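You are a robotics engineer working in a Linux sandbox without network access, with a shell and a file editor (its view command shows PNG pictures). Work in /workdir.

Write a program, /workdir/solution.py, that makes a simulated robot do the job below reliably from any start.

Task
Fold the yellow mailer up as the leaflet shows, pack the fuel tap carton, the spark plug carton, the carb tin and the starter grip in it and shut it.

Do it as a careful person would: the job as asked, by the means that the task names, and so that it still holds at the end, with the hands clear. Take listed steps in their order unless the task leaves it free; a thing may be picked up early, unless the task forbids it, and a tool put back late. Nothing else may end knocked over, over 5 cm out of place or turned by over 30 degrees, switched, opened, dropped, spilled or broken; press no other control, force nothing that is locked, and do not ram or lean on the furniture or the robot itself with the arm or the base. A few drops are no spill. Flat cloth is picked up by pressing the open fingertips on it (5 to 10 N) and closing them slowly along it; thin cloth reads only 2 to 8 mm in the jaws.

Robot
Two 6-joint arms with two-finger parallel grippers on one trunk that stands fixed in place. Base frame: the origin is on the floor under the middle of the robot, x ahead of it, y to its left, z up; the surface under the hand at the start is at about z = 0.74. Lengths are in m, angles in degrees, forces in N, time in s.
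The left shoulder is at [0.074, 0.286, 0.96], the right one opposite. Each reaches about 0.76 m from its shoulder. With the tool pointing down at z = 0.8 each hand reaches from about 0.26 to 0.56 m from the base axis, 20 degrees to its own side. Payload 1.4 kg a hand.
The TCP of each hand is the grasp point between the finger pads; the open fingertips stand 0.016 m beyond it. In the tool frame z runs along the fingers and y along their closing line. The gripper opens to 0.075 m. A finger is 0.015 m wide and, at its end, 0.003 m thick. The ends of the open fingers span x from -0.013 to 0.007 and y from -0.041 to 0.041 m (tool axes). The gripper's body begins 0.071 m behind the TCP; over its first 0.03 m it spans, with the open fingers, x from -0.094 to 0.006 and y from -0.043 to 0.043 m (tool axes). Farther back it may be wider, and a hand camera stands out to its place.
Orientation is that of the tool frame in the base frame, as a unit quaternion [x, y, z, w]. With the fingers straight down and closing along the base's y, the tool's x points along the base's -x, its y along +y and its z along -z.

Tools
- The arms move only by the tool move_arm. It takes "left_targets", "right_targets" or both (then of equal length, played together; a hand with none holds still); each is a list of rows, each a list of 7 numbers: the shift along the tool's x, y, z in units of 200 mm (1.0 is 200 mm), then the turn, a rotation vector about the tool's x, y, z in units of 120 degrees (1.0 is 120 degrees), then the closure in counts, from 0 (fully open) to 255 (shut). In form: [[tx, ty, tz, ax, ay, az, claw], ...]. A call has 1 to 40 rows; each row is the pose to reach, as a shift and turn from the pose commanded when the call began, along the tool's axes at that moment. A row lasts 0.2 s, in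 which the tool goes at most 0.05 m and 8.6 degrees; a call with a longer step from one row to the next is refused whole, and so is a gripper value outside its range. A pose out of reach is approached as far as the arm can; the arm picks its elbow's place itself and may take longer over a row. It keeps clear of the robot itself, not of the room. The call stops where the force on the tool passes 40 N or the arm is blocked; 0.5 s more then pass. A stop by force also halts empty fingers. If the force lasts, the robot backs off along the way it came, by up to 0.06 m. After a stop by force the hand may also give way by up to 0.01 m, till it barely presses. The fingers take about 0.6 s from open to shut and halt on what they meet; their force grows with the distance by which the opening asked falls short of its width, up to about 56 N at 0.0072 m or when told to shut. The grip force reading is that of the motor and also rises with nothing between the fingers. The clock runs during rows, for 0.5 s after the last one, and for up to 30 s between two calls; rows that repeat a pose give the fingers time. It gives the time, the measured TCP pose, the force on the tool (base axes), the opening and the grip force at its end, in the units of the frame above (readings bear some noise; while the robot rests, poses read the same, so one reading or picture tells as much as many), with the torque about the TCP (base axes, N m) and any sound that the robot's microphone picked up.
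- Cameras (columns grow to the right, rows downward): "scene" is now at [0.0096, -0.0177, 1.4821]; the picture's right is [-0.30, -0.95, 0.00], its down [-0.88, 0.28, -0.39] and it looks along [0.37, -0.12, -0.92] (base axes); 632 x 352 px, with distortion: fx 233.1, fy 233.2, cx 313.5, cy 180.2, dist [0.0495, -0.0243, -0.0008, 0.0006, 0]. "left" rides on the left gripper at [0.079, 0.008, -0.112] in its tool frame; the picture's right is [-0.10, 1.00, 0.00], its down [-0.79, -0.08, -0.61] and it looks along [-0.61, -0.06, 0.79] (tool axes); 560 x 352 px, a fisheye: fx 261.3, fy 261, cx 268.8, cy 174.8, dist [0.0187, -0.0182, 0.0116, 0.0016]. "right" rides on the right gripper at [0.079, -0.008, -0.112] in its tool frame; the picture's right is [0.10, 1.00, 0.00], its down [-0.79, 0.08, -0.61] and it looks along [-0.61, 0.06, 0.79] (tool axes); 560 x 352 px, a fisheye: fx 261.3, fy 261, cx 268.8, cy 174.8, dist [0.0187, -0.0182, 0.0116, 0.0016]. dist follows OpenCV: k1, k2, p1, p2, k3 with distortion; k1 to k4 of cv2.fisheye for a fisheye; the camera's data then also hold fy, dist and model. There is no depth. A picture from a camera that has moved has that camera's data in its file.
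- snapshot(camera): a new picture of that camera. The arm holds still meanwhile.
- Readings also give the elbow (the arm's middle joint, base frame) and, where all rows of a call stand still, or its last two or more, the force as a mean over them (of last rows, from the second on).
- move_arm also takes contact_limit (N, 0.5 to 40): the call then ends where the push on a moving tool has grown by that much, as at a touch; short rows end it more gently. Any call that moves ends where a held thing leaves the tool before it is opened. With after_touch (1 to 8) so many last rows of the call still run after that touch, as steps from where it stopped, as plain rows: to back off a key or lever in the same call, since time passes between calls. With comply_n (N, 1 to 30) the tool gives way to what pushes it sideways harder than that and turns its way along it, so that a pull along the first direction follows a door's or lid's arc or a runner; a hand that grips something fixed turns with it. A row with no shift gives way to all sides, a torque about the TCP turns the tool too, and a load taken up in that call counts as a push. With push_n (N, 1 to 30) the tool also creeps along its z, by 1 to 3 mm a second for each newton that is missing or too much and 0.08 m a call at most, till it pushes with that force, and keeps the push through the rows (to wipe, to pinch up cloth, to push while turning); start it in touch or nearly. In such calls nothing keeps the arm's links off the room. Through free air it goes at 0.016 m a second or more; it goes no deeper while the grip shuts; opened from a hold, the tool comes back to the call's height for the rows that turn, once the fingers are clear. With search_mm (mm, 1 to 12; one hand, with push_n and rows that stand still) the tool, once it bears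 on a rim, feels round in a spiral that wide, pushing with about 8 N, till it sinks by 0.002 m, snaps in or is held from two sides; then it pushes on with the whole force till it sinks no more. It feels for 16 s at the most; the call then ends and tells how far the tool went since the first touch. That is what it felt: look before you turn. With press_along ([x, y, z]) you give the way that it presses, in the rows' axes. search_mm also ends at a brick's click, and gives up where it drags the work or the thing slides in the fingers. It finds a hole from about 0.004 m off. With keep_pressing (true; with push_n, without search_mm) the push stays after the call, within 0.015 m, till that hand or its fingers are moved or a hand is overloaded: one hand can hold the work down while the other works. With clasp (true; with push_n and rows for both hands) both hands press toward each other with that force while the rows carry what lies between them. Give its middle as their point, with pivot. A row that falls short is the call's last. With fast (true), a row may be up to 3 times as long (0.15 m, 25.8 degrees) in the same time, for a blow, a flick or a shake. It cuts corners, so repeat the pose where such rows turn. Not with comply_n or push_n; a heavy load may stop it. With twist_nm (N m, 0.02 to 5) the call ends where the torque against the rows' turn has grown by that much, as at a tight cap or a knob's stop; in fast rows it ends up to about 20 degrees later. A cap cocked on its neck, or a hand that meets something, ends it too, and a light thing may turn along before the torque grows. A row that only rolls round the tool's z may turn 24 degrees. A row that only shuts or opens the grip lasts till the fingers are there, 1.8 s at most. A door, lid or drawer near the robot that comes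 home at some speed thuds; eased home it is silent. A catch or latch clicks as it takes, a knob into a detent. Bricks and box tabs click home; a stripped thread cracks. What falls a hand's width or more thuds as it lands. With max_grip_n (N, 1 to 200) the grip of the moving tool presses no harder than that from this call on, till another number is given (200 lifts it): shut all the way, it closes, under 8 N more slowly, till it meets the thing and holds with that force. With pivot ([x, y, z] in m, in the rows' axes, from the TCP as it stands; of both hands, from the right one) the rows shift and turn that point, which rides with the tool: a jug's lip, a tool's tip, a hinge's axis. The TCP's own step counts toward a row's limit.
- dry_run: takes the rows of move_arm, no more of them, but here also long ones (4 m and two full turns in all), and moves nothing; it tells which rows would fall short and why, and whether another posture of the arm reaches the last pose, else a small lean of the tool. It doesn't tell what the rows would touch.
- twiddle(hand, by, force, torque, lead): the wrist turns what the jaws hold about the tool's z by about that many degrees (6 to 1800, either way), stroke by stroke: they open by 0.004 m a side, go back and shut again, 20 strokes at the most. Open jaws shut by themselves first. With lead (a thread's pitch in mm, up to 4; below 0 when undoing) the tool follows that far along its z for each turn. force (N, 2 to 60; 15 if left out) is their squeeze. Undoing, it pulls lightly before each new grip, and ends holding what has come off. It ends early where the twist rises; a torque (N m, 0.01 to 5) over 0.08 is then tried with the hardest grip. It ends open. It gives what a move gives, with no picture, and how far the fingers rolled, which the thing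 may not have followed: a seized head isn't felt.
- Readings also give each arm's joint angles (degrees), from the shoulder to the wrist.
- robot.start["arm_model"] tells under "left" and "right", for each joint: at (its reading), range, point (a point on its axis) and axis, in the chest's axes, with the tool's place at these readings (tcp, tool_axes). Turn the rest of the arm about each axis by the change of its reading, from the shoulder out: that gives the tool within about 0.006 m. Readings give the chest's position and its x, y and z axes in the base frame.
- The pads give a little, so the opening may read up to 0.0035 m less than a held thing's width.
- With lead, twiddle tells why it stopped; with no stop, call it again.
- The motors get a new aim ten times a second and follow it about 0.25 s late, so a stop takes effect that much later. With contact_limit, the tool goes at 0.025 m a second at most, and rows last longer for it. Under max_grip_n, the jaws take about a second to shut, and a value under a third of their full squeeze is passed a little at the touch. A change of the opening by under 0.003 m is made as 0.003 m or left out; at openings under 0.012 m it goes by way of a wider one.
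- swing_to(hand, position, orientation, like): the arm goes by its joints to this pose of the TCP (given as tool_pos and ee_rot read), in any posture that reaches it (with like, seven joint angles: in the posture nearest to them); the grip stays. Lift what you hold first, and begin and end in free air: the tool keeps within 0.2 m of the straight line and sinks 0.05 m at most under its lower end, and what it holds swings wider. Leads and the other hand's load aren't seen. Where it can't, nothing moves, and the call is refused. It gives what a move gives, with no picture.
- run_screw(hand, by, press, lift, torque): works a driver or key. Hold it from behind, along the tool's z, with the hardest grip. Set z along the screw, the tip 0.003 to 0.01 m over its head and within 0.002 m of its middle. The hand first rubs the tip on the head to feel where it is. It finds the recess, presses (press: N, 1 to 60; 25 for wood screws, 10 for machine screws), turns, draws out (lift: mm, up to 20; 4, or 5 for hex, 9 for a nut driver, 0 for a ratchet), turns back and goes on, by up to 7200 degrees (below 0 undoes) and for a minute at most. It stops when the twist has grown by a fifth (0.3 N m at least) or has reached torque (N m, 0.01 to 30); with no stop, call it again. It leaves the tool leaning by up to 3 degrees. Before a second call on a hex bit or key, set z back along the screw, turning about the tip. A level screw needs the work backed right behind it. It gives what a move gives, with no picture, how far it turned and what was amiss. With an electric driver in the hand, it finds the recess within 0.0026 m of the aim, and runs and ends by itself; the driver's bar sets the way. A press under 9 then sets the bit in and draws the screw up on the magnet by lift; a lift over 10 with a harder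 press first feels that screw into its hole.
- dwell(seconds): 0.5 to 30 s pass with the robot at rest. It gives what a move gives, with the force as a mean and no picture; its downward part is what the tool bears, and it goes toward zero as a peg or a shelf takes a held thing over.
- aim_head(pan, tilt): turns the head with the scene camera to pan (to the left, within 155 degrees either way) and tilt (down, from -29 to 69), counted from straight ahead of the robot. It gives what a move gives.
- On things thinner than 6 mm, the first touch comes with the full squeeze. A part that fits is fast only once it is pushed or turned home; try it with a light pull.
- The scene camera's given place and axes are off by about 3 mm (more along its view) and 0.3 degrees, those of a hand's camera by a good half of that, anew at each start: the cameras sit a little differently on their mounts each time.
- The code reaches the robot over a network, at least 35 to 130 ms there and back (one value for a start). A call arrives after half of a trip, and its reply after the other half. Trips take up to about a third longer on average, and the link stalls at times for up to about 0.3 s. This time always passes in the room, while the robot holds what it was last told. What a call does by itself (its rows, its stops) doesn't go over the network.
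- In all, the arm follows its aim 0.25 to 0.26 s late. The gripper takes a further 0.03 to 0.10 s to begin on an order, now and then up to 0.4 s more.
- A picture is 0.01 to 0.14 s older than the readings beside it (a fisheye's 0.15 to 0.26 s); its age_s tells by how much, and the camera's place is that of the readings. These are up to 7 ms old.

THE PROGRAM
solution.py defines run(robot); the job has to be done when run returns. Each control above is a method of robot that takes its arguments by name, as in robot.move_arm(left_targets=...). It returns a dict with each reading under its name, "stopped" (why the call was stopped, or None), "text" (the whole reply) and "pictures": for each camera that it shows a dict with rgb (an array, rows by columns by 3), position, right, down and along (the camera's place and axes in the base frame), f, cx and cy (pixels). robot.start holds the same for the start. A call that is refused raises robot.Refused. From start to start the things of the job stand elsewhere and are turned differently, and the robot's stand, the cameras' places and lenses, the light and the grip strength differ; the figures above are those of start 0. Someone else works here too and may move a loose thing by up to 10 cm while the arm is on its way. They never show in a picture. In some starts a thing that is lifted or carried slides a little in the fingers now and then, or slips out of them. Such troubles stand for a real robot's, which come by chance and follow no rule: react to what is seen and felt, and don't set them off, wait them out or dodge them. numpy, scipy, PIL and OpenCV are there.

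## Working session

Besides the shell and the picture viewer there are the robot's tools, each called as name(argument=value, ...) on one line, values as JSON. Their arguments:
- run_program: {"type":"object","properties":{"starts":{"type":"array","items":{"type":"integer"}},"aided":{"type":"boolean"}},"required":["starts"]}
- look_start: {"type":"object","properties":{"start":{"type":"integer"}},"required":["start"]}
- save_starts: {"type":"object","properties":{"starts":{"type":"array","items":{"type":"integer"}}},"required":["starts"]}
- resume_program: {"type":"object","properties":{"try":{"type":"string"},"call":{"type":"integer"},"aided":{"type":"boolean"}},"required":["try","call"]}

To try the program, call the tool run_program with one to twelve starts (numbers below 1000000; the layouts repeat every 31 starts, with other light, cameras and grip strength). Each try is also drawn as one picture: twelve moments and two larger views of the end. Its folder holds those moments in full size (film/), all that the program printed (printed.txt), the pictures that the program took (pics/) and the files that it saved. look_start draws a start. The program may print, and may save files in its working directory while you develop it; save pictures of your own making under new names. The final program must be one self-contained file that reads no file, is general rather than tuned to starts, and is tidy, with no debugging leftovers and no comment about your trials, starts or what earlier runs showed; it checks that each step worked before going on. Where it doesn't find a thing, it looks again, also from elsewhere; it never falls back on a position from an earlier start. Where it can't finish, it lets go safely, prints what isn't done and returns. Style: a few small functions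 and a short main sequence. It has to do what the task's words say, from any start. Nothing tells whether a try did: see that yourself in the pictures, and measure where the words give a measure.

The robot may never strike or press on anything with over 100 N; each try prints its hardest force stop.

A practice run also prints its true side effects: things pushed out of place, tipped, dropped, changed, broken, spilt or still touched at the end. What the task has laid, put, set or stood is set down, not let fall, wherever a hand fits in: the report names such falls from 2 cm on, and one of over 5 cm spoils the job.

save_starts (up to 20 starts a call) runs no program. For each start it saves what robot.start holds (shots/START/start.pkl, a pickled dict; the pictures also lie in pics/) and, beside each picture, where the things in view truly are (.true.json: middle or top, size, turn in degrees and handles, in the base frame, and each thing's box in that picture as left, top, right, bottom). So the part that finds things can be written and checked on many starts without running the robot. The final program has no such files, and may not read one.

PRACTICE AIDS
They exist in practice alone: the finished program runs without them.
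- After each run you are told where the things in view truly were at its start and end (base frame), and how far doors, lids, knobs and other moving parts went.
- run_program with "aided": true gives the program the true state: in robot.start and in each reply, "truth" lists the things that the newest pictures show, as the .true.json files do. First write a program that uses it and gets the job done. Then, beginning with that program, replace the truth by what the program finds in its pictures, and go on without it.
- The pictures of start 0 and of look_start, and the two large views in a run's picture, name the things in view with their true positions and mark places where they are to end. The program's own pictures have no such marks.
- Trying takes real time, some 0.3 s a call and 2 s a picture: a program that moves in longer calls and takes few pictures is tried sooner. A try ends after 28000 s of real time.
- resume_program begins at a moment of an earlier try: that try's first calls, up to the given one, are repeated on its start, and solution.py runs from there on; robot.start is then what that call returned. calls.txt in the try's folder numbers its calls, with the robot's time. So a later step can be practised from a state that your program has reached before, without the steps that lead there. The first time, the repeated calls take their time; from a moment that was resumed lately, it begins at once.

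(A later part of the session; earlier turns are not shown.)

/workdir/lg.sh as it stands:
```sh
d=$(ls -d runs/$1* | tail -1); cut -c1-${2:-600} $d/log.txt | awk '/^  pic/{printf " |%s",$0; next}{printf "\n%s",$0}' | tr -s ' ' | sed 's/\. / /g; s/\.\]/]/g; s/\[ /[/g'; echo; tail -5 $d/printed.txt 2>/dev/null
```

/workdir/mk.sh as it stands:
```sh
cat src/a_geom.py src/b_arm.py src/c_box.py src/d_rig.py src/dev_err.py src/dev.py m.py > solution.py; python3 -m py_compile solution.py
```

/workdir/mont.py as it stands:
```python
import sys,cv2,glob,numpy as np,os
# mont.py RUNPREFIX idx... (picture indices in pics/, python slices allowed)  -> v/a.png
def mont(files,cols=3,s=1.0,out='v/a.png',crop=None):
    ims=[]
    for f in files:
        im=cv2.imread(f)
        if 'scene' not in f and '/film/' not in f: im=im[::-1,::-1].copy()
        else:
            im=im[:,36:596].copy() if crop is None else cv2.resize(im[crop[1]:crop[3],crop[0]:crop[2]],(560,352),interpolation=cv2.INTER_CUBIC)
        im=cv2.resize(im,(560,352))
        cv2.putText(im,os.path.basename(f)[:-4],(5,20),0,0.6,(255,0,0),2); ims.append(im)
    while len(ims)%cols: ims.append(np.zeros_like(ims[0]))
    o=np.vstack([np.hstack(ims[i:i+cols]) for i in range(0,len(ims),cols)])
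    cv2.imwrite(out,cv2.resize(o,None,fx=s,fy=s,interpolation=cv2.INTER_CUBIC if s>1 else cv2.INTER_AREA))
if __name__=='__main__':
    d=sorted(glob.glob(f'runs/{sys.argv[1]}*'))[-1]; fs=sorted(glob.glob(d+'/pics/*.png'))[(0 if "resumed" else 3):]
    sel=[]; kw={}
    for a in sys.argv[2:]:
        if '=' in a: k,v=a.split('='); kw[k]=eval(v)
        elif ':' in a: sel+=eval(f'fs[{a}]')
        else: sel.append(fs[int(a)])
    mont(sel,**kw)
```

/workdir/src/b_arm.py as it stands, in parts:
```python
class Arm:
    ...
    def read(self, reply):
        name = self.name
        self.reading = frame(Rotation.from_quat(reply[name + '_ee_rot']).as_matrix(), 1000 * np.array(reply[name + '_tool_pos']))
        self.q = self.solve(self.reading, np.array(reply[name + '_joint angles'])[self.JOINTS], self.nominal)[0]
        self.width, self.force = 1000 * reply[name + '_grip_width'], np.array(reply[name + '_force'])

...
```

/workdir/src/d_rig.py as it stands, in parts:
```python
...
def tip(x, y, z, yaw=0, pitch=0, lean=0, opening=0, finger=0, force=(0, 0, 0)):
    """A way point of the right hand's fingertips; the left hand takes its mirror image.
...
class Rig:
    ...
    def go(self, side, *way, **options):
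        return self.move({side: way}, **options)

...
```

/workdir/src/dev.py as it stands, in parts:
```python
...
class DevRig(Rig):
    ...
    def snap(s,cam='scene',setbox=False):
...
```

```bash
cd /workdir && cat src/a_geom.py src/b_arm.py src/c_box.py
```

```text
from collections import namedtuple

import cv2
import numpy as np
from scipy import ndimage
from scipy.spatial.transform import Rotation

# Lengths are in mm and angles in degrees; a pose is a 4x4 matrix.
EX, EY, EZ = np.eye(3)
SIDE = {'left': 1, 'right': -1}


def unit(v):
    v = np.asarray(v, float)
    return v / (np.linalg.norm(v, axis=-1, keepdims=True) + 1e-12)


def frame(rot=np.eye(3), at=(0, 0, 0)):
    pose = np.eye(4)
    pose[:3, :3], pose[:3, 3] = rot, at
    return pose


def shift(x=0, y=0, z=0):
    return frame(at=(x, y, z))


def turn(axis, angle, about=(0, 0, 0)):
    rot = cv2.Rodrigues(np.asarray(axis, float) * np.radians(angle))[0]
    return frame(rot, about - rot @ np.asarray(about, float))


def inv(pose):
    return frame(pose[:3, :3].T, -pose[:3, :3].T @ pose[:3, 3])


def apply(pose, points):
    return np.asarray(points, float) @ pose[:3, :3].T + pose[:3, 3]


def rotvec(rot):
    return Rotation.from_matrix(rot).as_rotvec(degrees=True)


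def gap(a, b):
    """Shift and turn (a rotation vector) that take pose a to pose b."""
    return np.r_[b[:3, 3] - a[:3, 3], rotvec(b[:3, :3] @ a[:3, :3].T)]


def nudge(pose, step):
    return frame(turn(step[3:], 1)[:3, :3] @ pose[:3, :3], pose[:3, 3] + step[:3])


def twist(axis, about, at):
    """What one degree about an axis does to a pose at a point."""
    return np.r_[np.radians(np.cross(axis, at - about)), axis]


class Arm:
    """One arm's kinematics, and a model of how its true pose differs from its readings."""
    JOINTS = [0, 1, 3, 4, 5, 6]
    MIDDLE = np.array([30, 40, 90, 40, 90, 0])
    # Expected size of: joint offsets, joint gains, sag per N m, base tilt, base shift, camera shift, camera turn.
    SPREAD = np.r_[0.7, 1.5, 1.5, 4, 1.5, 1.5, [0.5] * 6, 0.1, 0.15, 0.6, 0.6, 0.5, 1, 12, 4, 4, [1.5] * 3, [0.25] * 3]

    def __init__(self, start, name):
        model, chest = start['arm_model'][name], np.array(start['chest position'])
        self.name, self.side = name, SIDE[name]
        self.at, self.range, self.axes = (np.array(model[k])[self.JOINTS] for k in ('at', 'range', 'axis'))
        self.axes = unit(self.axes)
        self.points = 1000 * (np.array(model['point'])[self.JOINTS] + chest)
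        self.home = frame(Rotation.from_matrix(np.transpose(model['tool_axes'])).as_matrix(), 1000 * (model['tcp'] + chest))
        self.error = np.zeros(len(self.SPREAD))
        self.read(start)
        self.set_aim((self.q, np.zeros(3), self.width))
        self.mount = inv(self.reading) @ camera_pose(start['pictures'][name])

    def read(self, reply):
        name = self.name
        self.reading = frame(Rotation.from_quat(reply[name + '_ee_rot']).as_matrix(), 1000 * np.array(reply[name + '_tool_pos']))
        self.q = self.solve(self.reading, np.array(reply[name + '_joint angles'])[self.JOINTS], self.nominal)[0]
        self.width, self.force = 1000 * reply[name + '_grip_width'], np.array(reply[name + '_force'])

    def nominal(self, q):
        """The tool's pose at these joint angles, with each joint's place and axis."""
        pose, points, axes = np.eye(4), [], []
        for point, axis, angle in zip(self.points, self.axes, q - self.at):
            points.append(apply(pose, point))
            axes.append(pose[:3, :3] @ axis)
            pose = pose @ turn(axis, angle, point)
        return pose @ self.home, np.array(points), np.array(axes)

    def joint_terms(self, q):
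        """How each offset, gain and sag coefficient enters the joint angles."""
        tool, points, axes = self.nominal(q)
        masses = np.array([1.4, 1.0, 0.8, 0.7])
        centres = np.array([points[1:3].mean(0), points[2:4].mean(0), points[3::2].mean(0), apply(tool, [0, 0, -110])])
        torque = [np.cross(masses[i:] @ (centres[i:] - points[i + 1]), -0.0098 * EZ) @ axes[i + 1] for i in range(4)]
        return np.c_[np.eye(6), np.diag((q - self.MIDDLE) / 57), np.eye(6)[:, 1:5] * torque]

    def actual(self, q):
        """Like nominal, for where the arm truly is at these readings."""
        error = self.error
        tool, points, axes = self.nominal(q + self.joint_terms(q) @ error[:16])
        base = shift(*error[18:21]) @ turn([*error[16:18], 0], 1, self.points[0])
        return base @ tool, apply(base, points), axes @ base[:3, :3].T

    def camera(self, q):
        """The hand camera's true pose, and its change with each term of the error."""
        tool, points, axes = self.actual(q)
        pose = tool @ self.mount @ nudge(np.eye(4), self.error[21:])
        at, rot = pose[:3, 3], pose[:3, :3]
        joints = np.array([twist(a, p, at) for a, p in zip(axes, points)]).T
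        return pose, np.c_[joints @ self.joint_terms(q), twist(EX, points[0], at), twist(EY, points[0], at),
                           np.eye(6)[:, :3], np.kron(np.eye(2), rot)]

    def solve(self, pose, q, forward):
        """Joint angles near q that give this pose, and by how much they miss it."""
        weight = np.array([1, 1, 1, 3, 3, 3])
        for _ in range(40):
            tool, points, axes = forward(q)
            miss = gap(tool, pose) * weight
            if np.linalg.norm(miss) < 0.03:
                break
            jac = np.c_[np.radians(np.cross(axes, tool[:3, 3] - points)), axes].T * weight[:, None]
            step = jac.T @ np.linalg.solve(jac @ jac.T + 0.01 * np.eye(6), miss)
            q = np.clip(q + step * min(1, 25 / np.abs(step).max()), *self.range.T)
        return q, np.linalg.norm(miss)

    def tips(self, q):
        return self.actual(q)[0] @ shift(z=16)

    def reach(self, tips, q):
        """Joint angles near q that truly bring the fingertips to this pose."""
        q, miss = self.solve(tips @ shift(z=-16), q, self.actual)
        if miss > 1:
            raise Trouble(f'the {self.name} hand cannot reach {tips[:3, 3].round()}')
        return q

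    def pressing(self, q, force):
        """The pose to command so that the soft joints push with this force at q."""
        tool, points, axes = self.actual(q)
        torque = np.cross(axes, apply(tool, [0, 0, 16]) - points) @ force / 1000
        return self.nominal(q + np.degrees(torque / STIFFNESS))[0]

    def set_aim(self, aim):
        self.aim, self.command = aim, self.pressing(*aim[:2])

    def targets(self, aims):
        """The rows of move_arm for these aims."""
        steps = [(inv(self.command) @ self.pressing(q, force), opening) for q, force, opening in aims]
        return [np.r_[step[:3, 3] / 200, rotvec(step[:3, :3]) / 120, np.clip(255 - 3.4 * opening, 0, 255)].tolist()
                for step, opening in steps]

    # Balls (x, y, z, radius) that outline a finger, half of the hand, the wrist and the forearm.
    BALLS = [np.array(b, float) for b in (
        [(8, 5, 14, 4), (4, 14, -5, 5), (8, 17, -36, 9), (-27, 13, -23, 6), (-62, 26, -53, 8), (4, 22, -64, 11), (-93, 19, -72, 9)],
        [(-88, 29, -97, 9), (-6, 44, -91, 8), (-50, 36, -110, 12), (-43, 0, -140, 28), (-44, 0, -175, 33),
         (104, 6, -120, 9), (90, 6, -136, 11), (80, 8, -112, 10), (48, 0, -108, 11)],
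        [(73, -12, -3, 24), (68, -12, 32, 23), (2, 16, 56, 34), (9, -17, 54, 36), (-64, 6, -5, 26)],
        [(-20, 0, 13, 44), (18, 0, 50, 35), (12, 0, 100, 37), (20, 0, 150, 35), (20, 0, 200, 35)])]

    def outline(self, joints, opening):
        """Balls that outline the hand, wrist and forearm, from the result of nominal or actual."""
        tool, points, axes = joints
        wrist, mirror = apply(tool, [-44, 0, -166]), np.diag([1, -1, 1, 1])
        back, fore = unit(points[3] - wrist), unit(points[2] - points[3])
        finger = shift(0, opening / 2)
        frames = [(tool @ finger, 0), (tool @ mirror @ finger, 0), (tool, 1), (tool @ mirror, 1),
                  (frame(np.c_[axes[4], axes[3], back], wrist), 2), (frame(np.c_[np.cross(axes[3], fore), axes[3], fore], points[3]), 3)]
        return np.vstack([np.c_[apply(f, self.BALLS[i][:, :3]), self.BALLS[i][:, 3]] for f, i in frames])


def apart(a, b):
    """The clearance between two sets of balls."""
    return (np.linalg.norm(a[:, None, :3] - b[:, :3], axis=2) - a[:, 3:] - b[:, 3]).min()


def off_stand(balls):
    """The clearance between balls and the beam that the arms stand on."""
    return (np.hypot(np.maximum(balls[:, 0] - 152, 0), balls[:, 2] - np.clip(balls[:, 2], 797, 863)) - balls[:, 3]).min()


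def camera_pose(picture):
    axes = np.transpose([picture[k] for k in ('right', 'down', 'along')])
    return frame(Rotation.from_matrix(axes).as_matrix(), 1000 * np.asarray(picture['position']))


def mirrored(points):
    return [(x, -y) for x, y in points[::-1]]


def blank_panels():
    """Each panel's parent, a point on its crease, the way it extends from there, and its outline, in the flat blank.

    The blank's x runs from the front wall to the lid and its y to the left; side is 1 (left) or -1 (right).
    """
    def whole(half):
        return half + mirrored(half)

    panels = {'base': (None, None, None, whole([(66.5, 108.2), (-66.5, 108.2)])),
              'front': ('base', (-66.5, 0), -EX, whole([(-66.5, 104.9), (-129.5, 104.9), (-129.5, 12), (-121, 8.5), (-117.5, 0.1)])),
              'back': ('base', (66.5, 0), EX, whole([(129.5, 104.9), (66.5, 104.9)])),
              'lid': ('back', (129.5, 0), EX, whole([(259.5, 97.4), (129.5, 97.4)])),
              'tuck': ('lid', (259.5, 0), EX, whole([(316.5, 74.5), (311.2, 87.2), (298.5, 92.5), (259.5, 92.5)]))}
    ear = [(126, 104.9), (126, 143), (110, 167.2), (74, 167.2), (70, 163), (70, 104.9)]
    inner = [(63.5, 178.1), (60.5, 238.3), (-60.5, 238.3), (-63.5, 178.1)]
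    wing = [(255, 97.4), (235, 151.5), (183, 151.5), (150, 128), (135, 110), (131, 97.4)]
    for side in (1, -1):
        for name, parent, crease, outline in (
                ('front ear', 'front', 104.9, [(-x, y) for x, y in ear[::-1]]), ('back ear', 'back', 104.9, ear),
                ('outer', 'base', 108.2, [(67, 108.2), (67, 171.2), (-67, 171.2), (-67, 108.2)]),
                ('top', ('outer', side), 171.2, [(65, 171.2), (65, 178.1), (-65, 178.1), (-65, 171.2)]),
                ('inner', ('top', side), 178.1, inner), ('wing', 'lid', 97.4, wing)):
            panels[name, side] = (parent, (0, side * crease), side * EY, outline if side > 0 else mirrored(outline))
    return panels


PANELS = blank_panels()


def panel_poses(angles):
    """Where each panel of the flat blank goes when the creases stand at these angles."""
    poses = {'base': np.eye(4)}
    for name, (parent, crease, way, _) in list(PANELS.items())[1:]:
        poses[name] = poses[parent] @ turn(np.cross(way, EZ), angles.get(name, 0), (*crease, 1.5))
    return poses
```

```bash
cd /workdir && cat src/d_rig.py src/dev.py; head -c 1500 src/dev_err.py
```

```text
MIRROR = np.diag([1., -1, 1, 1])
STIFFNESS = np.array([80, 80, 80, 10, 10, 10])
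TABLE = shift(z=740)
Tip = namedtuple('Tip', 'pose opening force')


def tip(x, y, z, yaw=0, pitch=0, lean=0, opening=0, finger=0, force=(0, 0, 0)):
    """A way point of the right hand's fingertips; the left hand takes its mirror image.

    Pitch points the fingers away from the camera's side, lean towards +y. With finger (-1 or 1) the place is that of
    one open finger. Force (N) is what the tips are to push with.
    """
    pose = shift(x, y, z) @ turn(EZ, yaw) @ turn(EX, lean) @ turn(EY, 180 - pitch) @ shift(0, -finger * opening / 2)
    return Tip(pose, opening, np.array(force, float))


class Trouble(Exception):
    """A step did not work."""


class Rig:
    """Moves the two arms through way points."""

    def __init__(self, robot):
        self.robot = robot
        self.arms = {side: Arm(robot.start, name) for name, side in SIDE.items()}
        self.box = TABLE
        self.angles = {}

    def place(self, side, point, base):
        """A way point in the robot's frame."""
        if side > 0:
            point = Tip(MIRROR @ point.pose @ MIRROR, point.opening, point.force * [1, -1, 1])
        return Tip(base @ point.pose, point.opening, base[:3, :3] @ point.force)

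    def plan(self, ways, pace, straight):
        """For each row, each arm's joint angles, force and opening."""
        last = {side: self.arms[side].aim for side in ways}
        rows = []
        for points in zip(*ways.values()):
            goals = dict(zip(ways, points))
            ends = {side: self.arms[side].reach(goals[side].pose, last[side][0]) for side in ways}
            starts = {side: self.arms[side].tips(last[side][0]) for side in ways}
            count = 1
            for side, goal in goals.items():
                step = gap(starts[side], goal.pose)
                count = max(count, np.linalg.norm(step[:3]) / pace, np.linalg.norm(step[3:]) / min(6, pace),
                            np.abs(ends[side] - last[side][0]).max() / 6, np.linalg.norm(goal.force - last[side][1]) * 4 / pace)
            for share in np.linspace(0, 1, int(np.ceil(count)) + 1)[1:]:
                row = {}
                for side, goal in goals.items():
                    q, force, opening = (a + (b - a) * share for a, b in zip(last[side], (ends[side], goal.force, goal.opening)))
                    if straight:
                        q = self.arms[side].reach(nudge(starts[side], gap(starts[side], goal.pose) * share), q)
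                    row[side] = q, force, opening
                rows.append(row)
            last = rows[-1]
        return rows

    def play(self, rows, **options):
        """Sends the rows; tells whether they ran to their end."""
        for first in range(0, len(rows), 40):
            part = rows[first:first + 40]
            targets = {self.arms[side].name + '_targets': self.arms[side].targets([row[side] for row in part]) for side in part[0]}
            reply = self.reply = self.robot.move_arm(**targets, **options)
            for side, arm in self.arms.items():
                arm.read(reply)
                if side in part[0]:
                    arm.set_aim((arm.q, np.zeros(3), arm.width) if reply['stopped'] else part[-1][side])
            if reply['stopped']:
                return False
        return True

    def move(self, ways, pace=8, base=None, straight=True, **options):
        """Takes the hands (a dict by side) through their way points, at pace mm a row."""
        base = self.box if base is None else base
        ways = {side: [self.place(side, point, base) for point in way] for side, way in ways.items()}
        return self.play(self.plan(ways, pace, straight), **options)

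    def go(self, side, *way, **options):
        return self.move({side: way}, **options)

    def travel(self, side, *way, **options):
        return self.move({side: way}, pace=30, straight=False, **options)

    def where(self, side):
        """The fingertips' place in the box's frame, mirrored for the left hand."""
        arm = self.arms[side]
        return (inv(self.box) @ arm.tips(arm.q))[:3, 3] * [1, -side, 1]

    def aim(self, side):
        """The way point that this hand was last sent to."""
        arm = self.arms[side]
        q, force, opening = arm.aim
        return self.place(side, Tip(inv(self.box) @ arm.tips(q), opening, force @ self.box[:3, :3]), np.eye(4))


import pickle,glob,os
_LOG=open('log.txt','w')
def log(*a): print(*a,file=_LOG,flush=True)
np.set_printoptions(precision=1,suppress=True,linewidth=200)
TN={'front wall':'front','back wall':'back','lid':'lid','tuck flap':'tuck'}
for _n,_s in SIDE.items():
    for _a,_b in (('front ear','front ear'),('back ear','back ear'),('outer wall','outer'),('wall top','top'),('inner wall','inner'),('lid wing','wing')): TN[_n+' '+_a]=(_b,_s)
def sh(n): return n if isinstance(n,str) else 'LR'[n[1]<0]+{'front ear':'Fe','back ear':'Be'}.get(n[0],n[0][0])
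class Count:
    def __init__(s,r,n=0): s.r=r; s.n=n; s.start=r.start; s.Refused=r.Refused; s.t=0
    def __getattr__(s,k):
        def f(**kw):
            s.n+=1; r=getattr(s.r,k)(**kw); s.t=r.get('time',s.t)
            for l in r.get('text','').split('\n'):
                if any(w in l for w in ('click','thud','crack','out of reach','as far as')): log('   TEXT',l[-150:])
            return r
        return f
def true_state(truth):
    T={t['name'][14:]:t for t in truth if t['name'].startswith('yellow mailer')}
    ang={TN[n]:t['now'] for n,t in T.items() if n in TN}
    def incl(n):
        a=np.array(T[n]['axis']); a*=np.sign(a[2]) or 1; return np.degrees(np.arctan2(a[2],np.hypot(*a[:2])*np.sign(a[0])))
    if '' in T and T['']['tilt']<3:
        for n in T:
            if 'back ear' in n and 'back' not in ang: ang['back']=incl(n)
            if 'front ear' in n and 'front' not in ang: ang['front']=180-incl(n) if incl(n)>1 else 0
        for n in T:
            if 'wing' in n and 'back' in ang and 'lid' not in ang: ang['lid']=incl(n)-ang['back']
    box=None
    if '' in T: t=T['']; box=shift(1000*t['centre'][0],1000*t['centre'][1],740)@turn(EZ,t['yaw']+90)
    return box,ang,T
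class DevRig(Rig):
    quiet=False; npic=0
    def move(s,ways,**kw):
        ok=Rig.move(s,ways,**kw)
        if not ok:
            log('STOP',s.reply['stopped'][:400],*[(s.where(k),s.arms[k].force,s.arms[k].width,s.arms[k].q) for k in ways])
            if 'contact_limit' not in kw: s.snap('scene'); raise Trouble('stopped')
        if kw.get('straight',True) and not s.quiet:
            for side,w in ways.items():
                a=s.arms[side]; T=s.place(side,w[-1],s.box if kw.get('base') is None else kw['base']).pose; m=[1,-side,1]
                log(s.robot.n,'LR'[side<0],w[-1].pose[:3,3].round(),'e',(a.tips(a.q)-T)[:3,3]@s.box[:3,:3]*m,'F',a.force@s.box[:3,:3]*m,'w',round(a.width,1))
        return ok
    def play(s,rows,**kw):
        near=np.array([999.,999])
        for row in rows:
            O=[a.outline(a.nominal(row.get(k,a.aim)[0]),row.get(k,a.aim)[2]) for k,a in s.arms.items()]
            near=np.minimum(near,(apart(*O),min(map(off_stand,O))))
        if near.min()<20: log('   near',near)
        if near.min()<2: raise Trouble('too near')
        return Rig.play(s,rows,**kw)
    def snap(s,cam='scene',setbox=False):
        cam={1:'left',-1:'right'}.get(cam,cam)
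        r=s.robot.snapshot(camera=cam); box,ang,T=true_state(r['truth']); o=''; s.truth=r['truth']
        if box is not None:
            B=inv(s.box)@box; e=np.r_[B[:2,3],1000*T['']['centre'][2]-741,rotvec(B[:3,:3])[2],T['']['tilt']]
            if np.abs(e).max()>1.4: o=f'box{e.round()}'
            if setbox: s.box=box
        s.angles.update(ang)
        log(f'  pic{s.npic}',o,*[f"{sh(n)}={round(a)}" for n,a in ang.items() if abs(a)>0.7 and (n not in s.said or abs(s.said[n]-a)>0.9)],*[f"{sh(n)}=0" for n,a in ang.items() if abs(a)<=0.7 and abs(s.said.get(n,0))>2]); s.npic+=1
        s.said.update({n:a for n,a in ang.items() if abs(s.said.get(n,99)-a)>0.9})
        PICS.append(dict(cam=cam,pic=r['pictures'][cam],truth=r['truth'],q={k:a.q for k,a in s.arms.items()},w={k:a.width for k,a in s.arms.items()},box=s.box,angles=dict(s.angles)))
        return r
PICS=[]
def dev_run(robot,stages,start=20):
    "stages: list of functions; state is saved after each so that resume_program can go on"
    if 'arm_model' in robot.start and robot.start['time']<0.01:
        rig=DevRig(Count(robot)); first=0; rig.said={}
        for a in rig.arms.values(): a.error=np.array(ERR[start][a.name])
        rig.box=true_state(robot.start['truth'])[0]
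    else:
        S=[s for f in sorted(glob.glob('/workdir/runs/*/states.pkl')) for s in pickle.load(open(f,'rb')) if abs(s['t']-robot.start['time'])<0.02][-1]
        rig=DevRig.__new__(DevRig); rig.__dict__.update(S['rig']); rig.robot=Count(robot,S['n']); first=S['stage']; rig.arms={}; rig.npic=0
        for k,d in S['arms'].items(): rig.arms[k]=a=Arm.__new__(Arm); a.__dict__.update(d)
    states=[]
    try:
        for i,f in list(enumerate(stages))[first:]:
            f(rig); r=rig.robot.dwell(seconds=0.5)
            log(f'== stage {i} {f.__name__} done at call {rig.robot.n}')
            states.append(pickle.loads(pickle.dumps(dict(t=r['time'],n=rig.robot.n,stage=i+1,rig={k:v for k,v in rig.__dict__.items() if k not in('robot','arms','reply')},arms={k:a.__dict__ for k,a in rig.arms.items()}))))
    except Trouble as e: log('TROUBLE',e)
    finally:
        pickle.dump(states,open('states.pkl','wb')); pickle.dump(PICS,open('pics.pkl','wb'))
ERR={20: {'left': [-0.363, 1.741, -0.611, 4.836, -0.437, -1.074, -0.197, -0.199, -0.599, -0.525, 0.012, 0.044, -0.039, -0.023, 0.473, 0.313, 0.376, -1.437, 14.412, 0.929, -4.901, 1.42, 0.382, -0.711, -0.086, 0.122, 0.025], 'right': [-0.007, 1.186, -0.145, 2.015, -0.529, 0.012, -0.455, -0.216, -0.285, -0.372, -0.144, -0.128, -0.013, 0.018, 0.169, 0.14, -0.117, -0.658, 7.625, -3.625, 0.203, -0.15, 0.158, -2.165, 0.121, 0.183, 0.157]}, 23: {'left': [-0.454, -0.418, 0.024, -4.423, -1.428, -1.36, -0.53, 0.115, -0.149, -0.242, 0.026, -0.035, 0.006, 0.047, 0.184, 0.109, 0.139, -0.415, -20.188, 2.0, -1.096, 0.161, 0.886, -1.298, -0.012, -0.16, -0.089], 'right': [-0.001, -0.471, 0.784, 0.02, -0.179, -1.172, 0.344, 0.294, -0.211, -0.277, -0.706, 0.029, 0.027, 0.161, 0.356, 0.112, 0.108, -1.197, 4.444, 3.448, -0.814, 0.23, -1.44, 0.582, -0.181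, 0.131, 0.045]}}
```

```bash
cd /workdir && cat m.py
```

```text
HOME=tip(290,-300,150,opening=0)
def home(rig,side): rig.travel(side,HOME,base=TABLE)
def up(rig,side,h=80):
    a=rig.arms[side]; T=a.tips(a.aim[0]); rig.play(rig.plan({side:[Tip(T,a.aim[2],np.zeros(3)),Tip(shift(z=h)@T,a.aim[2],np.zeros(3))]},15,True))
def slide(rig,goal):
    P=lambda z,f=(0,0,0):tip(20,-135,z,force=f)
    rig.move({s:[P(50)] for s in (1,-1)},pace=30,straight=False)
    rig.move({s:[P(12),P(3),P(3,(0,0,-6))] for s in (1,-1)},pace=4)
    ways={1:[],-1:[]}; g=gap(rig.box,goal)
    for s in ways:
        pts=[rig.place(s,P(3),nudge(rig.box,g*k/4)) for k in range(5)]
        d=unit(pts[-1].pose[:3,3]-pts[0].pose[:3,3])
        ways[s]=[Tip(p.pose,0,3*d-6*EZ) for p in pts]
    rig.play(rig.plan(ways,6,True)); rig.box=goal
    rig.move({s:[P(3,(0,0,-4)),P(3),P(50)] for s in (1,-1)},pace=5)
    rig.snap('left',True)
def s_slide(rig):
    slide(rig,shift(320,0,740))

def hold(rig,side,x,y,force=16,**tilt):
    P=lambda z,f=0:tip(x,y,z,force=(0,0,-f),**tilt)
    rig.travel(side,P(70)); rig.go(side,P(12),P(2),P(2,force),pace=5)
def moment(name,angle,rest=0):
    "N mm"
    length={'front':210,'back':210,'lid':195,'tuck':185}.get(name) or {'outer':134,'wing':124}.get(name[0],56)
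    full=lambda a:np.interp(a,(0,20,55,180),(0,1.4,2.1,2.4))*length
    return full(angle) if rest<1 else min(full(angle),full(rest/0.6)*(angle-rest)/(rest/0.6-rest))
def on(rig,crease,angle,panel,point,rest=0,extra=(0,0,0),**tilt):
    pose=panel_poses({crease:angle})[panel]
    _,at,way,_=PANELS[crease]
    r=(np.array(point[:2])-at)@way[:2]
    return tip(*apply(pose,point),force=pose[:3,:3]@(EZ*max(0,moment(crease,angle,rest))/r+extra),**tilt)
def bend_ear(rig,side,end):
    def P(y,z,f=(0,0,0)): return tip(92*end,y,z,lean=15,opening=30,finger=-1,force=f)
    rig.travel(side,P(-178,40)); rig.go(side,P(-178,10))
    rig.go(side,P(-176,1,(0,0,-4)),P(-176,1,(0,4,-4)),P(-161,1,(0,4,-4)),P(-165,1,(0,4.5,-2)),pace=3)
    way=[]
    for th in (10,20,30,42):
        c,s=np.cos(np.radians(th)),np.sin(np.radians(th)); n=min(1,th/15)
        way.append(P(-104.9-60*c,1.5+60*s,(0,4.5*c+n*s,n*c-4.5*s)))
    rig.go(side,*way,pace=3)
    rig.go(side,P(-104.9-60*c,1.5+60*s),P(-190,45),pace=8); rig.snap(side)
WEDGE=dict(lean=55,pitch=12,opening=55,finger=-1)
def s_ear(rig):
    hold(rig,-1,50,45,lean=28,pitch=18,yaw=-20); bend_ear(rig,1,1)
def s_rest(rig):
    up(rig,-1); hold(rig,-1,-82,20,18,yaw=90,lean=-8,pitch=10)
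    rig.travel(1,tip(112,-180,40,**WEDGE)); rig.go(1,tip(112,-180,12,**WEDGE)); rig.go(1,tip(112,-175,3,**WEDGE),tip(112,-114,3,**WEDGE),pace=4); rig.snap(1)
    def P(th,k=1):
        T=turn(-EY,th,(-66.5,0,1.5))
        return tip(*apply(T,(112,-112,2)),force=T[:3,2]*k*(moment('front',th)/178+0.6),**WEDGE)
    rig.go(1,*[P(th) for th in (10,20,30,40,50,60,70)],pace=8); rig.robot.dwell(seconds=12); rig.snap(1)
    H=lambda a,f:tip(*apply(panel_poses({'front':a})['front'],(-82,20,2+a/12)),yaw=90,lean=-8,pitch=10,force=(0,0,-f))
    rig.move({1:[P(55,.6),P(40,.3),P(28,.2),P(14,.2),P(0,0)],-1:[H(0,12),H(0,5),H(10,5),H(22,5),H(34,5)]},pace=8); rig.snap(1)
    rig.go(1,tip(112,-180,5,**WEDGE)); up(rig,-1); rig.snap(1,True)
def s_under(rig):
    hold(rig,-1,50,45,lean=28,pitch=18,yaw=-20)
    rig.go(1,tip(118,-178,4,**WEDGE),tip(118,-130,3,**WEDGE),tip(118,-105,4,force=(0,2,0),**WEDGE),tip(118,-95,5,force=(0,4,0),**WEDGE),pace=4)
    P=lambda th,y=-95,rest=0,push=2:on(rig,'back',th,'back',(118,y,1),rest,(0,push,0),**WEDGE)
    rig.go(1,*[P(th) for th in (15,30,45,62)],pace=4); rig.snap(1)
    rig.go(1,P(30,-100,30,0),P(22,-185,30,0),pace=6); up(rig,-1); rig.snap(1,True)


def on_lid(th,r,y,rest,drag=0,d=-4,**tilt):
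    M=max(0,moment('back',th,rest)); bend=M*(1-63/r)/15
    pose=panel_poses({'back':th,'lid':bend})['lid']; p=apply(pose,(66.5+r,y,d)); out=unit((p-(66.5,0,0))*(1,0,1))
    return tip(*p,force=np.cross(out,EY)*M/r-out*drag,**tilt)
PUSH1=((35,110,-104),(50,108,-95,1),(65,100,-85,2.5),(80,95,-75,3),(95,90,-70,3),(108,88,-70,2))
def s_push(rig):
    hold(rig,-1,-18,25,18,yaw=90,lean=-24,pitch=22)
    rest=rig.angles['back']
    P=lambda th,r,y,k=0:on_lid(th,r,y,rest,k,lean=62,pitch=-9)
    rig.travel(1,P(rest-10,110,-185)); rig.go(1,P(rest-10,110,-122),P(rest,110,-115))
    for p in PUSH1: rig.go(1,P(*p),pace=8); rig.snap(1)
    rig.robot.dwell(seconds=10); rig.snap(1)
    rest=64
    rig.go(1,P(92,90,-70),P(76,95,-80),P(54,110,-95)); up(rig,-1,70); rig.snap(1,True)
PUSH2=((80,135,-60,.5),(92,125,-50,1.5),(104,112,-40,2.5,62),(116,100,-30,3.5,56),(128,90,-15,4,45),(138,82,-5,3.5,38),(146,78,0,2,33))
def s_over(rig):
    rig.travel(-1,tip(0,-210,120,lean=22))
    hold(rig,-1,20,-183,20,lean=22)
    rest=rig.angles['back']
    P=lambda th,r,y,k=0,lean=66,pitch=-8:on_lid(th,r,y,rest,k,lean=lean,pitch=pitch)
    rig.go(1,P(rest-10,135,-70),P(rest,135,-65))
    for p in PUSH2: rig.go(1,P(*p),pace=6); rig.snap(1)
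    rig.robot.dwell(seconds=30); rig.snap(1)
    rest=90
    rig.go(1,P(135,86,-5,0,40),P(120,100,-25,0,54),P(105,115,-40,0,62),P(90,130,-65),P(75,130,-90),P(70,130,-190)); up(rig,-1,60); rig.snap(1,True)
def slide2(rig,goal):
    P=lambda z,f=(0,0,0):tip(0,-190,z,lean=15,force=f)
    rig.move({s:[tip(0,-230,110,lean=15),P(50)] for s in (1,-1)},pace=30,straight=False)
    rig.move({s:[P(12),P(3),P(3,(0,0,-7))] for s in (1,-1)},pace=4)
    ways={1:[],-1:[]}; g=gap(rig.box,goal)
    for s in ways:
        pts=[rig.place(s,P(3),nudge(rig.box,g*k/4)) for k in range(5)]
        d=unit(pts[-1].pose[:3,3]-pts[0].pose[:3,3])
        ways[s]=[Tip(p.pose,0,3.8*d-7*EZ) for p in pts]
    rig.play(rig.plan(ways,6,True)); rig.box=goal
    rig.move({s:[P(3,(0,0,-4)),P(3),P(50),tip(-30,-220,130,lean=25)] for s in (1,-1)},pace=8)
    rig.snap('left',True); rig.snap('right')
def s_move(rig): slide2(rig,shift(415,0,740))
def grip(th,op=0,lean=None,r=34,dz=0,press=0,y=-70):
    p=apply(panel_poses({'front':th})['front'],(-66.5-r,y,3))
    return tip(*p+(0,0,dz),yaw=90,lean=th-90 if lean is None else lean,pitch=28,opening=op,finger=-1,force=(0,0,-press))
def raised(w,x=0,y=0,z=0): return Tip(shift(x,y,z)@w.pose,w.opening,np.zeros(3))
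PARK=tip(-60,-270,150,yaw=45,pitch=25,lean=10)
def take_front(rig,side):
    th=rig.angles['front']; lean=max(th-90,-25); op=np.interp(th,(30,60),(32,40)); r=34
    w=grip(th,op,lean,r,4)
    rig.travel(side,raised(w,-25,-60,90),raised(w,-20,0,42)); rig.go(side,w,pace=5); rig.snap(side)
    end=max(th,65); rig.angles['front']=end
    rig.go(side,grip(th,op/2+3,lean,r,3),grip((th+end)/2,op/3,lean,r,press=2),grip(end,0,lean,r,press=4),grip(end,0,lean,r,press=4),pace=4)
    rig.snap(side)
    rig.angles['front']=90
    rig.go(side,grip(93,press=10),pace=4); rig.snap(-side,True)
def s_front(rig):
    rig.travel(1,PARK); take_front(rig,-1)
def swap(rig,side):
    w=grip(88,40,dz=0); w=tip(-67.5,-70,35,yaw=90,pitch=28,opening=36)
    rig.travel(side,raised(w,-15,-60,90),raised(w,0,-10,55)); rig.go(side,w,w._replace(opening=0),w._replace(opening=0),pace=8)
    H=rig.aim(-side); H=raised(H)._replace(opening=36)
    rig.move({side:[grip(93,press=10)],-side:[H]},pace=4); rig.go(-side,raised(H,0,-10,55),pace=10); rig.travel(-side,PARK); rig.snap(-side,True)
def fold_ears(rig,side):
    def P(name,a,h,rest=0,r=46,**tilt):
        pose=panel_poses({'front':90,'back':rig.angles['back'],(name,-1):a})[name,-1]
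        return tip(*apply(pose,(h,-104.9-r,-3)),force=pose[:3,2]*np.clip((a-rest)/25,0,2),**tilt)
    B=lambda a,**k:P('back ear',a,103,pitch=np.interp(a,(0,60,90),(15,36,52)),lean=np.interp(a,(60,120),(56,0)),**k)
    w=B(-30); rig.travel(side,raised(w,-40,-80,50),raised(w,0,-60,20)); rig.go(side,w); rig.snap(side); rig.angles['back ear',side]=90
    rig.go(side,*[B(a) for a in range(-10,156,15)],pace=8); rig.robot.dwell(seconds=15); rig.snap(side)
    rig.go(side,*[B(a,rest=100) for a in range(135,50,-20)],pace=10); rig.go(side,raised(B(55),-40,-50,60),pace=15); rig.snap(side)
    F=lambda a,op=72,**k:P('front ear',a,-97,yaw=90,pitch=40,opening=op,finger=-1,**k)
    w=F(-25); rig.travel(side,raised(w,0,-30,80)); rig.go(side,w); rig.angles['front ear',side]=90
    rig.go(side,*[F(a) for a in range(0,121,15)],F(140,50),F(160,24),pace=8); rig.robot.dwell(seconds=10); rig.snap(side)
    rig.go(side,F(140,50,rest=100),*[F(a,rest=100) for a in range(115,50,-20)],pace=10); rig.go(side,raised(F(55),0,-40,70),pace=15); rig.snap(side,True)
def s_ears(rig): fold_ears(rig,1)
def chain(a,t,i): return {('outer',-1):a,('top',-1):t,('inner',-1):i}
def on_chain(a,t,i,lean,f=0,drag=0,r=44,d=-3,op=0,press=0):
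    pose=panel_poses(chain(a,t,i))['inner',-1]; p=apply(pose,(-8,-178.1-r,d)); force=pose[:3,2]*f+pose[:3,1]*drag
    if op is None: op=(p[1]+110)/np.cos(np.radians(lean)); force=force*(0,0,1)
    return tip(*p,pitch=25,lean=lean,opening=op,finger=1,force=force-press*EZ)
def expect(rig,side,*angles): rig.angles.update({(n,side):a for (n,_),a in chain(*angles).items()})
def raise_side(rig,side):
    P=on_chain; U=lambda y,z=3:tip(-35,y,z,pitch=15,lean=55)
    H=rig.aim(-side); rig.travel(side,U(-270,70)); rig.go(-side,raised(H,z=28),pace=5); rig.go(side,U(-262,8),U(-258),U(-228),pace=5)
    rig.move({side:[P(16,0,0,55,0.5),P(22,3,3,55,1.5)],-side:[raised(H,z=5),H]},pace=5); rig.snap(side,True)
    rig.go(side,*[P(a,b,b,55,f) for a,b,f in ((30,7,2),(45,9,2.4),(60,10,2.6),(75,10,2.8),(90,11,3))],pace=8); rig.snap(side)
    rig.go(side,P(70,6,6,55,1),P(50,4,4,55),P(36,4,4,55),pace=10); expect(rig,side,48,5,5)
    rig.go(side,raised(P(36,4,4,55),0,-30,60),pace=15); rig.snap(side)
def nudge_back(rig,side):
    N=lambda x,y=-135:tip(x,y,122,yaw=45,lean=42,pitch=42)
    rig.travel(side,N(110,-230),N(128,-185)); rig.go(side,N(128),N(95),N(74),pace=5); rig.robot.dwell(seconds=3); rig.snap(side)
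    rig.go(side,N(95),N(100,-190),pace=6); rig.angles['back']=84; rig.snap(side)
def roll_side(rig,side):
    P=on_chain
    w=P(38,4,4,55); rig.travel(side,raised(w,0,-30,50)); rig.go(side,w)
    rig.go(side,*[P(a,b,b,55,f) for a,b,f in ((50,5,0.5),(62,7,1.5),(75,9,2.5),(90,12,3.2))],pace=8); rig.snap(side)
    expect(rig,side,90,70,20)
    rig.go(side,P(90,30,15,40,4.3),P(90,45,15,25,5,-.5,op=70),P(90,60,15,20,5.5,-1,op=70),P(90,75,15,18,6,-1,op=None),pace=5); rig.snap(side)
    expect(rig,side,90,90,90)
    rig.go(side,*[P(90,88,b-88,l,7,d=-1,op=None) for b,l in ((110,16),(122,12),(135,8),(150,4),(165,0))],pace=4); rig.snap(side)
    Q=lambda op,z=22,f=0:tip(-8,-105,z,pitch=25,opening=op,force=(0,0,-f))
    rig.go(side,Q(10,f=6),Q(8,f=8),Q(5,f=8),Q(5,f=8),pace=4); rig.snap(side)
    rig.go(side,Q(5),Q(30),Q(30),pace=8); rig.snap(side); rig.go(side,Q(30,100),pace=8); rig.snap(side)
def s_swap(rig): swap(rig,1)
def s_ears2(rig): fold_ears(rig,-1)
def s_raise(rig): raise_side(rig,-1)
def s_nudge(rig): nudge_back(rig,-1)
def s_side(rig): roll_side(rig,-1)
STAGES=[s_slide,s_ear,s_rest,s_under,s_push,s_over,s_move,s_front,s_ears,s_swap,s_ears2,s_raise,s_nudge,s_side]
def run(robot): dev_run(robot,STAGES)
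```

```bash
cd /workdir && sh lg.sh 043; ls runs/043_start20 runs/043_start20/pics; python3 mont.py 043 0 1 2 3 cols=2; cat runs/043_start20/calls.txt | tail -8 | cut -c1-300
```

```text
166 R [-8 -197 73] e [0.1 -0.7 2.4] F [0.1 0.2 0.9] w 0.0
167 R [-8 -93 113] e [-3.8 1.7 -0.1] F [-0.7 -2.5 -0.1] w 0.0 | pic0 Ri=10 Rt=12 Ro=90
169 R [-8 -84 62] e [-9.5 -5.3 -9.4] F [-1.5 -0.4 2.6] w 55.1 | pic1 Rt=92 Ri=13 Ro=85 RBe=95
171 R [-8 -99 23] e [-8.5 -0.3 0.7] F [-1.4 0.7 2.1] w 22.2 | pic2 RFe=90 Ri=84 Ro=89 Rt=80 RBe=90
STOP stopped in row 6 (right hand): the held thing left the tool; the commanded pose is now the measured one (array([-15 , -105.6, 24.6]), array([0.1, 0.4, 0.6]), 8.9, array([31.9, 32.3, 111.4, 12.7, 101.9, 28.3])) | pic3 Ri=108 Ro=90 Rt=70
TROUBLE stopped
runs/043_start20:
calls.txt
film
film.png
log.txt
pics
pics.pkl
printed.txt
solution.py
states.pkl

runs/043_start20/pics:
209_right.json
209_right.png
211_right.json
211_right.png
213_right.json
213_right.png
215_scene.json
215_scene.png
167 468.1 s move_arm
168 468.2 s snapshot
169 472.2 s move_arm
170 472.3 s snapshot
171 476.1 s move_arm
172 476.2 s snapshot
173 478.3 s move_arm
174 478.4 s snapshot
```

View /workdir/v/a.png

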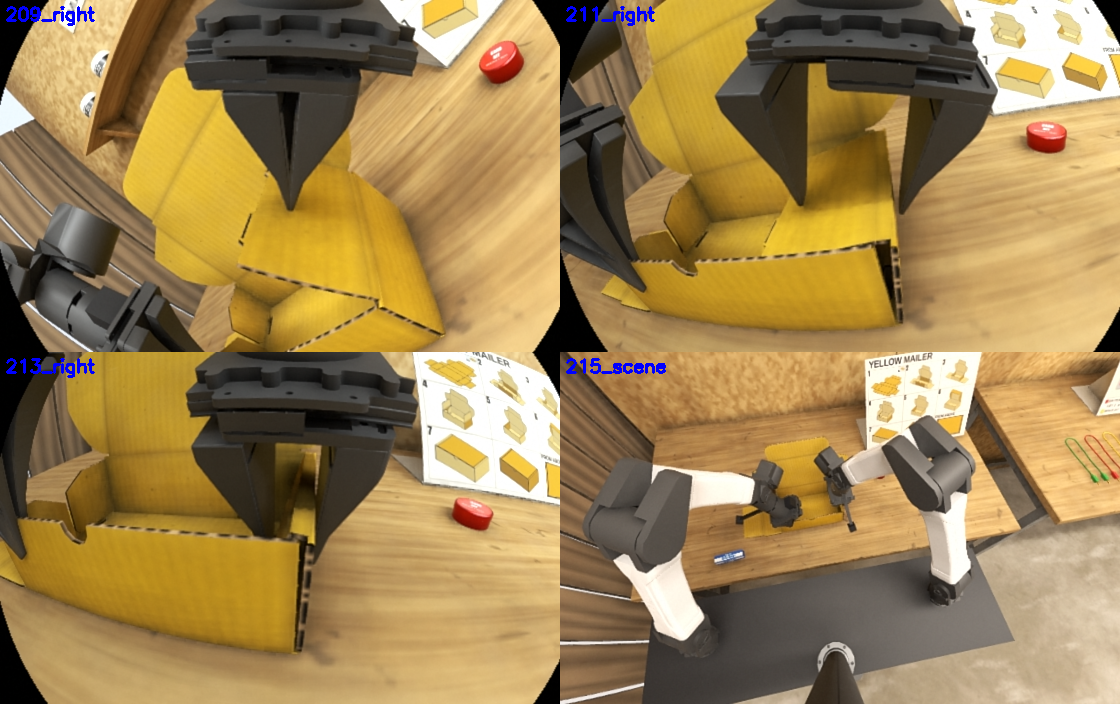

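```bash
cd /workdir && python3 - <<'E'
s=open('m.py').read()
old=s[s.index("    Q=lambda op,z=22,f=0"):s.index("def s_swap")]
s=s.replace(old,'''def s_click(rig):
    side=-1
    Q=lambda op,z=18,f=0,lean=0,y=-105:tip(-8,y,z,pitch=25,lean=lean,opening=op,force=(0,0,-f))
    for w in (Q(19),Q(16),Q(13),Q(13,lean=-4,y=-106),Q(13,lean=-8,y=-107,f=3)):
        rig.go(side,w,w,pace=4); rig.snap(side)
    rig.go(side,Q(13),Q(30),Q(30),pace=8); rig.snap(side)
''')
s=s.replace("s_nudge,s_side]","s_nudge,s_side,s_click]")
open('m.py','w').write(s)
s=open('src/dev.py').read()
s=s.replace("if 'contact_limit' not in kw:","if 'contact_limit' not in kw and 'left the tool' not in s.reply['stopped']:")
open('src/dev.py','w').write(s)
E
sh mk.sh
```

```text
(no output)
```

resume_program(try="runs/042_start20", call=164, aided=true)

```text
start 20: the program ran to its end; ended at 489 s after 22 calls; force stops 0; side effects: kit mailer front is still touched; picture: runs/044_start20/film.png
truly, at the start (base frame, m): yellow mailer middle [0.411, -0.061, 0.741], turned -89.0 degrees; fuel tap carton middle [0.423, -0.414, 0.751], turned -45.0 degrees; yellow mailer inside top [0.415, -0.061, 0.743], turned -89.0 degrees; spark plug carton middle [0.306, 0.289, 0.751], turned 96.0 degrees; carb tin middle [0.548, -0.286, 0.749], turned -132.0 degrees; starter grip middle [0.581, 0.199, 0.749], turned 118.0 degrees; yellow mailer left front ear middle [0.312, 0.072, 0.741], turned to -0.0 degrees (shut 90.0, open 0.0); yellow mailer front wall middle [0.313, -0.063, 0.741], turned to 0.0 degrees (shut 90.0, open 0.0); yellow mailer left outer wall middle [0.409, 0.079, 0.741], turned to 0.0 degrees (shut 90.0, open 0.0); yellow mailer left wall top middle [0.408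, 0.114, 0.741], turned to 0.0 degrees (shut 90.0, open 0.0); yellow mailer left inner wall middle [0.408, 0.148, 0.741], turned to 0.0 degrees (shut 90.0, open 0.0); yellow mailer right front ear middle [0.316, -0.198, 0.741], turned to -0.0 degrees (shut 90.0, open 0.0); yellow mailer right outer wall middle [0.413, -0.201, 0.741], turned to 0.0 degrees (shut 90.0, open 0.0); yellow mailer right wall top middle [0.414, -0.236, 0.741], turned to 0.0 degrees (shut 90.0, open 0.0); yellow mailer left back ear middle [0.506, 0.075, 0.741], turned to 0.0 degrees (shut 90.0, open 0.0); yellow mailer right inner wall middle [0.414, -0.27, 0.741], turned to 0.0 degrees (shut 90.0, open 0.0)
truly, at the end (base frame, m): yellow mailer middle [0.437, 0.005, 0.742], turned -88.0 degrees; fuel tap carton middle [0.423, -0.414, 0.751], turned -45.0 degrees; yellow mailer inside top [0.441, 0.005, 0.743], turned -88.0 degrees; spark plug carton middle [0.306, 0.289, 0.751], turned 96.0 degrees; carb tin middle [0.548, -0.286, 0.749], turned -132.0 degrees; starter grip middle [0.583, 0.172, 0.749], turned 119.0 degrees; yellow mailer right outer wall middle [0.44, -0.103, 0.773], turned to 89.7 degrees (shut 90.0, open 0.0); yellow mailer right inner wall middle [0.439, -0.096, 0.775], turned to 99.7 degrees (shut 90.0, open 0.0); yellow mailer right front ear middle [0.403, -0.101, 0.772], turned to 90.0 degrees (shut 90.0, open 0.0); yellow mailer left front ear middle [0.397, 0.103, 0.772], turned to 101.3 degrees (shut 90.0, open 0.0); yellow mailer right wall top middle [0.44, -0.1, 0.805], turned to 79.5 degrees (shut 90.0, open 0.0); yellow mailer right back ear middle [0.477, -0.099, 0.773], turned to 89.7 degrees (shut 90.0, open 0.0); yellow mailer front wall middle [0.37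, 0.004, 0.773], turned to 90.6 degrees (shut 90.0, open 0.0); yellow mailer left outer wall middle [0.433, 0.145, 0.742], turned to 0.2 degrees (shut 90.0, open 0.0); yellow mailer left back ear middle [0.471, 0.111, 0.773], turned to 91.3 degrees (shut 90.0, open 0.0); yellow mailer left wall top middle [0.432, 0.18, 0.742], turned to -0.1 degrees (shut 90.0, open 0.0)
truly, parts that move: yellow mailer left front ear turns from 90 (shut) to 0 (open) degrees: -0 at the start, -0 to 101.3 on the way, 101.3 at the end; yellow mailer front wall turns from 90 (shut) to 0 (open) degrees: 0 at the start, 0 to 90.9 on the way, 90.6 at the end; yellow mailer left outer wall turns from 90 (shut) to 0 (open) degrees: 0 at the start, 0 to 0.2 on the way, 0.2 at the end; yellow mailer left wall top turns from 90 (shut) to 0 (open) degrees: 0 at the start, -0.1 to 0 on the way, -0.1 at the end; yellow mailer left inner wall turns from 90 (shut) to 0 (open) degrees: 0 at the start, 0 to 0.1 on the way, 0.1 at the end; yellow mailer right front ear turns from 90 (shut) to 0 (open) degrees: -0 at the start, -0 to 102.7 on the way, 90 at the end; yellow mailer right outer wall turns from 90 (shut) to 0 (open) degrees: 0 at the start, 0 to 90.5 on the way, 89.7 at the end; yellow mailer right wall top turns from 90 (shut) to 0 (open) degrees: 0 at the start, 0 to 97.8 on the way, 79.5 at the end
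```

```bash
cd /workdir && sh lg.sh 044
```

```text
166 R [-8 -197 73] e [-0.4 -0.7 2 ] F [0.1 0.2 0.9] w 0.0
167 R [-8 -93 113] e [-3.4 1.8 0.5] F [0.4 -2.1 -0.3] w 0.0 | pic0 Ri=10 Rt=12 Ro=90
169 R [-8 -84 62] e [-9.1 -5.2 -9.7] F [-1.1 -0.3 2.6] w 55.3 | pic1 Rt=92 Ri=13 Ro=85
171 R [-8 -99 23] e [-7.8 0.7 0.2] F [-2.1 -0.5 4.2] w 23.9 | pic2 RFe=92 Ri=63 Ro=90 Rt=98 RBe=91
== stage 13 s_side done at call 173
174 R [-8 -105 18] e [-6.7 4.3 5.8] F [-1.3 -1.2 6.1] w 20.1 | pic3 Ri=80 Rt=86
176 R [-8 -105 18] e [-6.7 3.7 5.7] F [-1.8 -2 6.7] w 17.7 | pic4 Ri=90 Rt=78
STOP stopped in row 1 (right hand): the held thing left the tool; the commanded pose is now the measured one (array([-9.5, -103.4, 21 ]), array([0 , -0.2, -0.4]), 12.9, array([31.8, 33.1, 111.6, 10.5, 101.8, 28.2]))
178 R [-8 -105 18] e [-1.5 1.6 3 ] F [-0 -0.2 -0.4] w 12.9 | pic5 Ri=108 RFe=90 Rt=70 RBe=90
180 R [-8 -106 18] e [0.1 1.5 2.4] F [-1.2 -0.7 0.7] w 13.1 | pic6 
 TEXT heard: click, click
182 R [-8 -107 18] e [-0.5 0.9 -0.5] F [-2 -2.4 2.9] w 13.1 | pic7 Ri=101 Rt=80
184 R [-8 -105 18] e [-2.7 0.1 -3.4] F [-0.7 -0.1 -1.6] w 29.8 | pic8 Ri=100 back=88
== stage 14 s_click done at call 186
```

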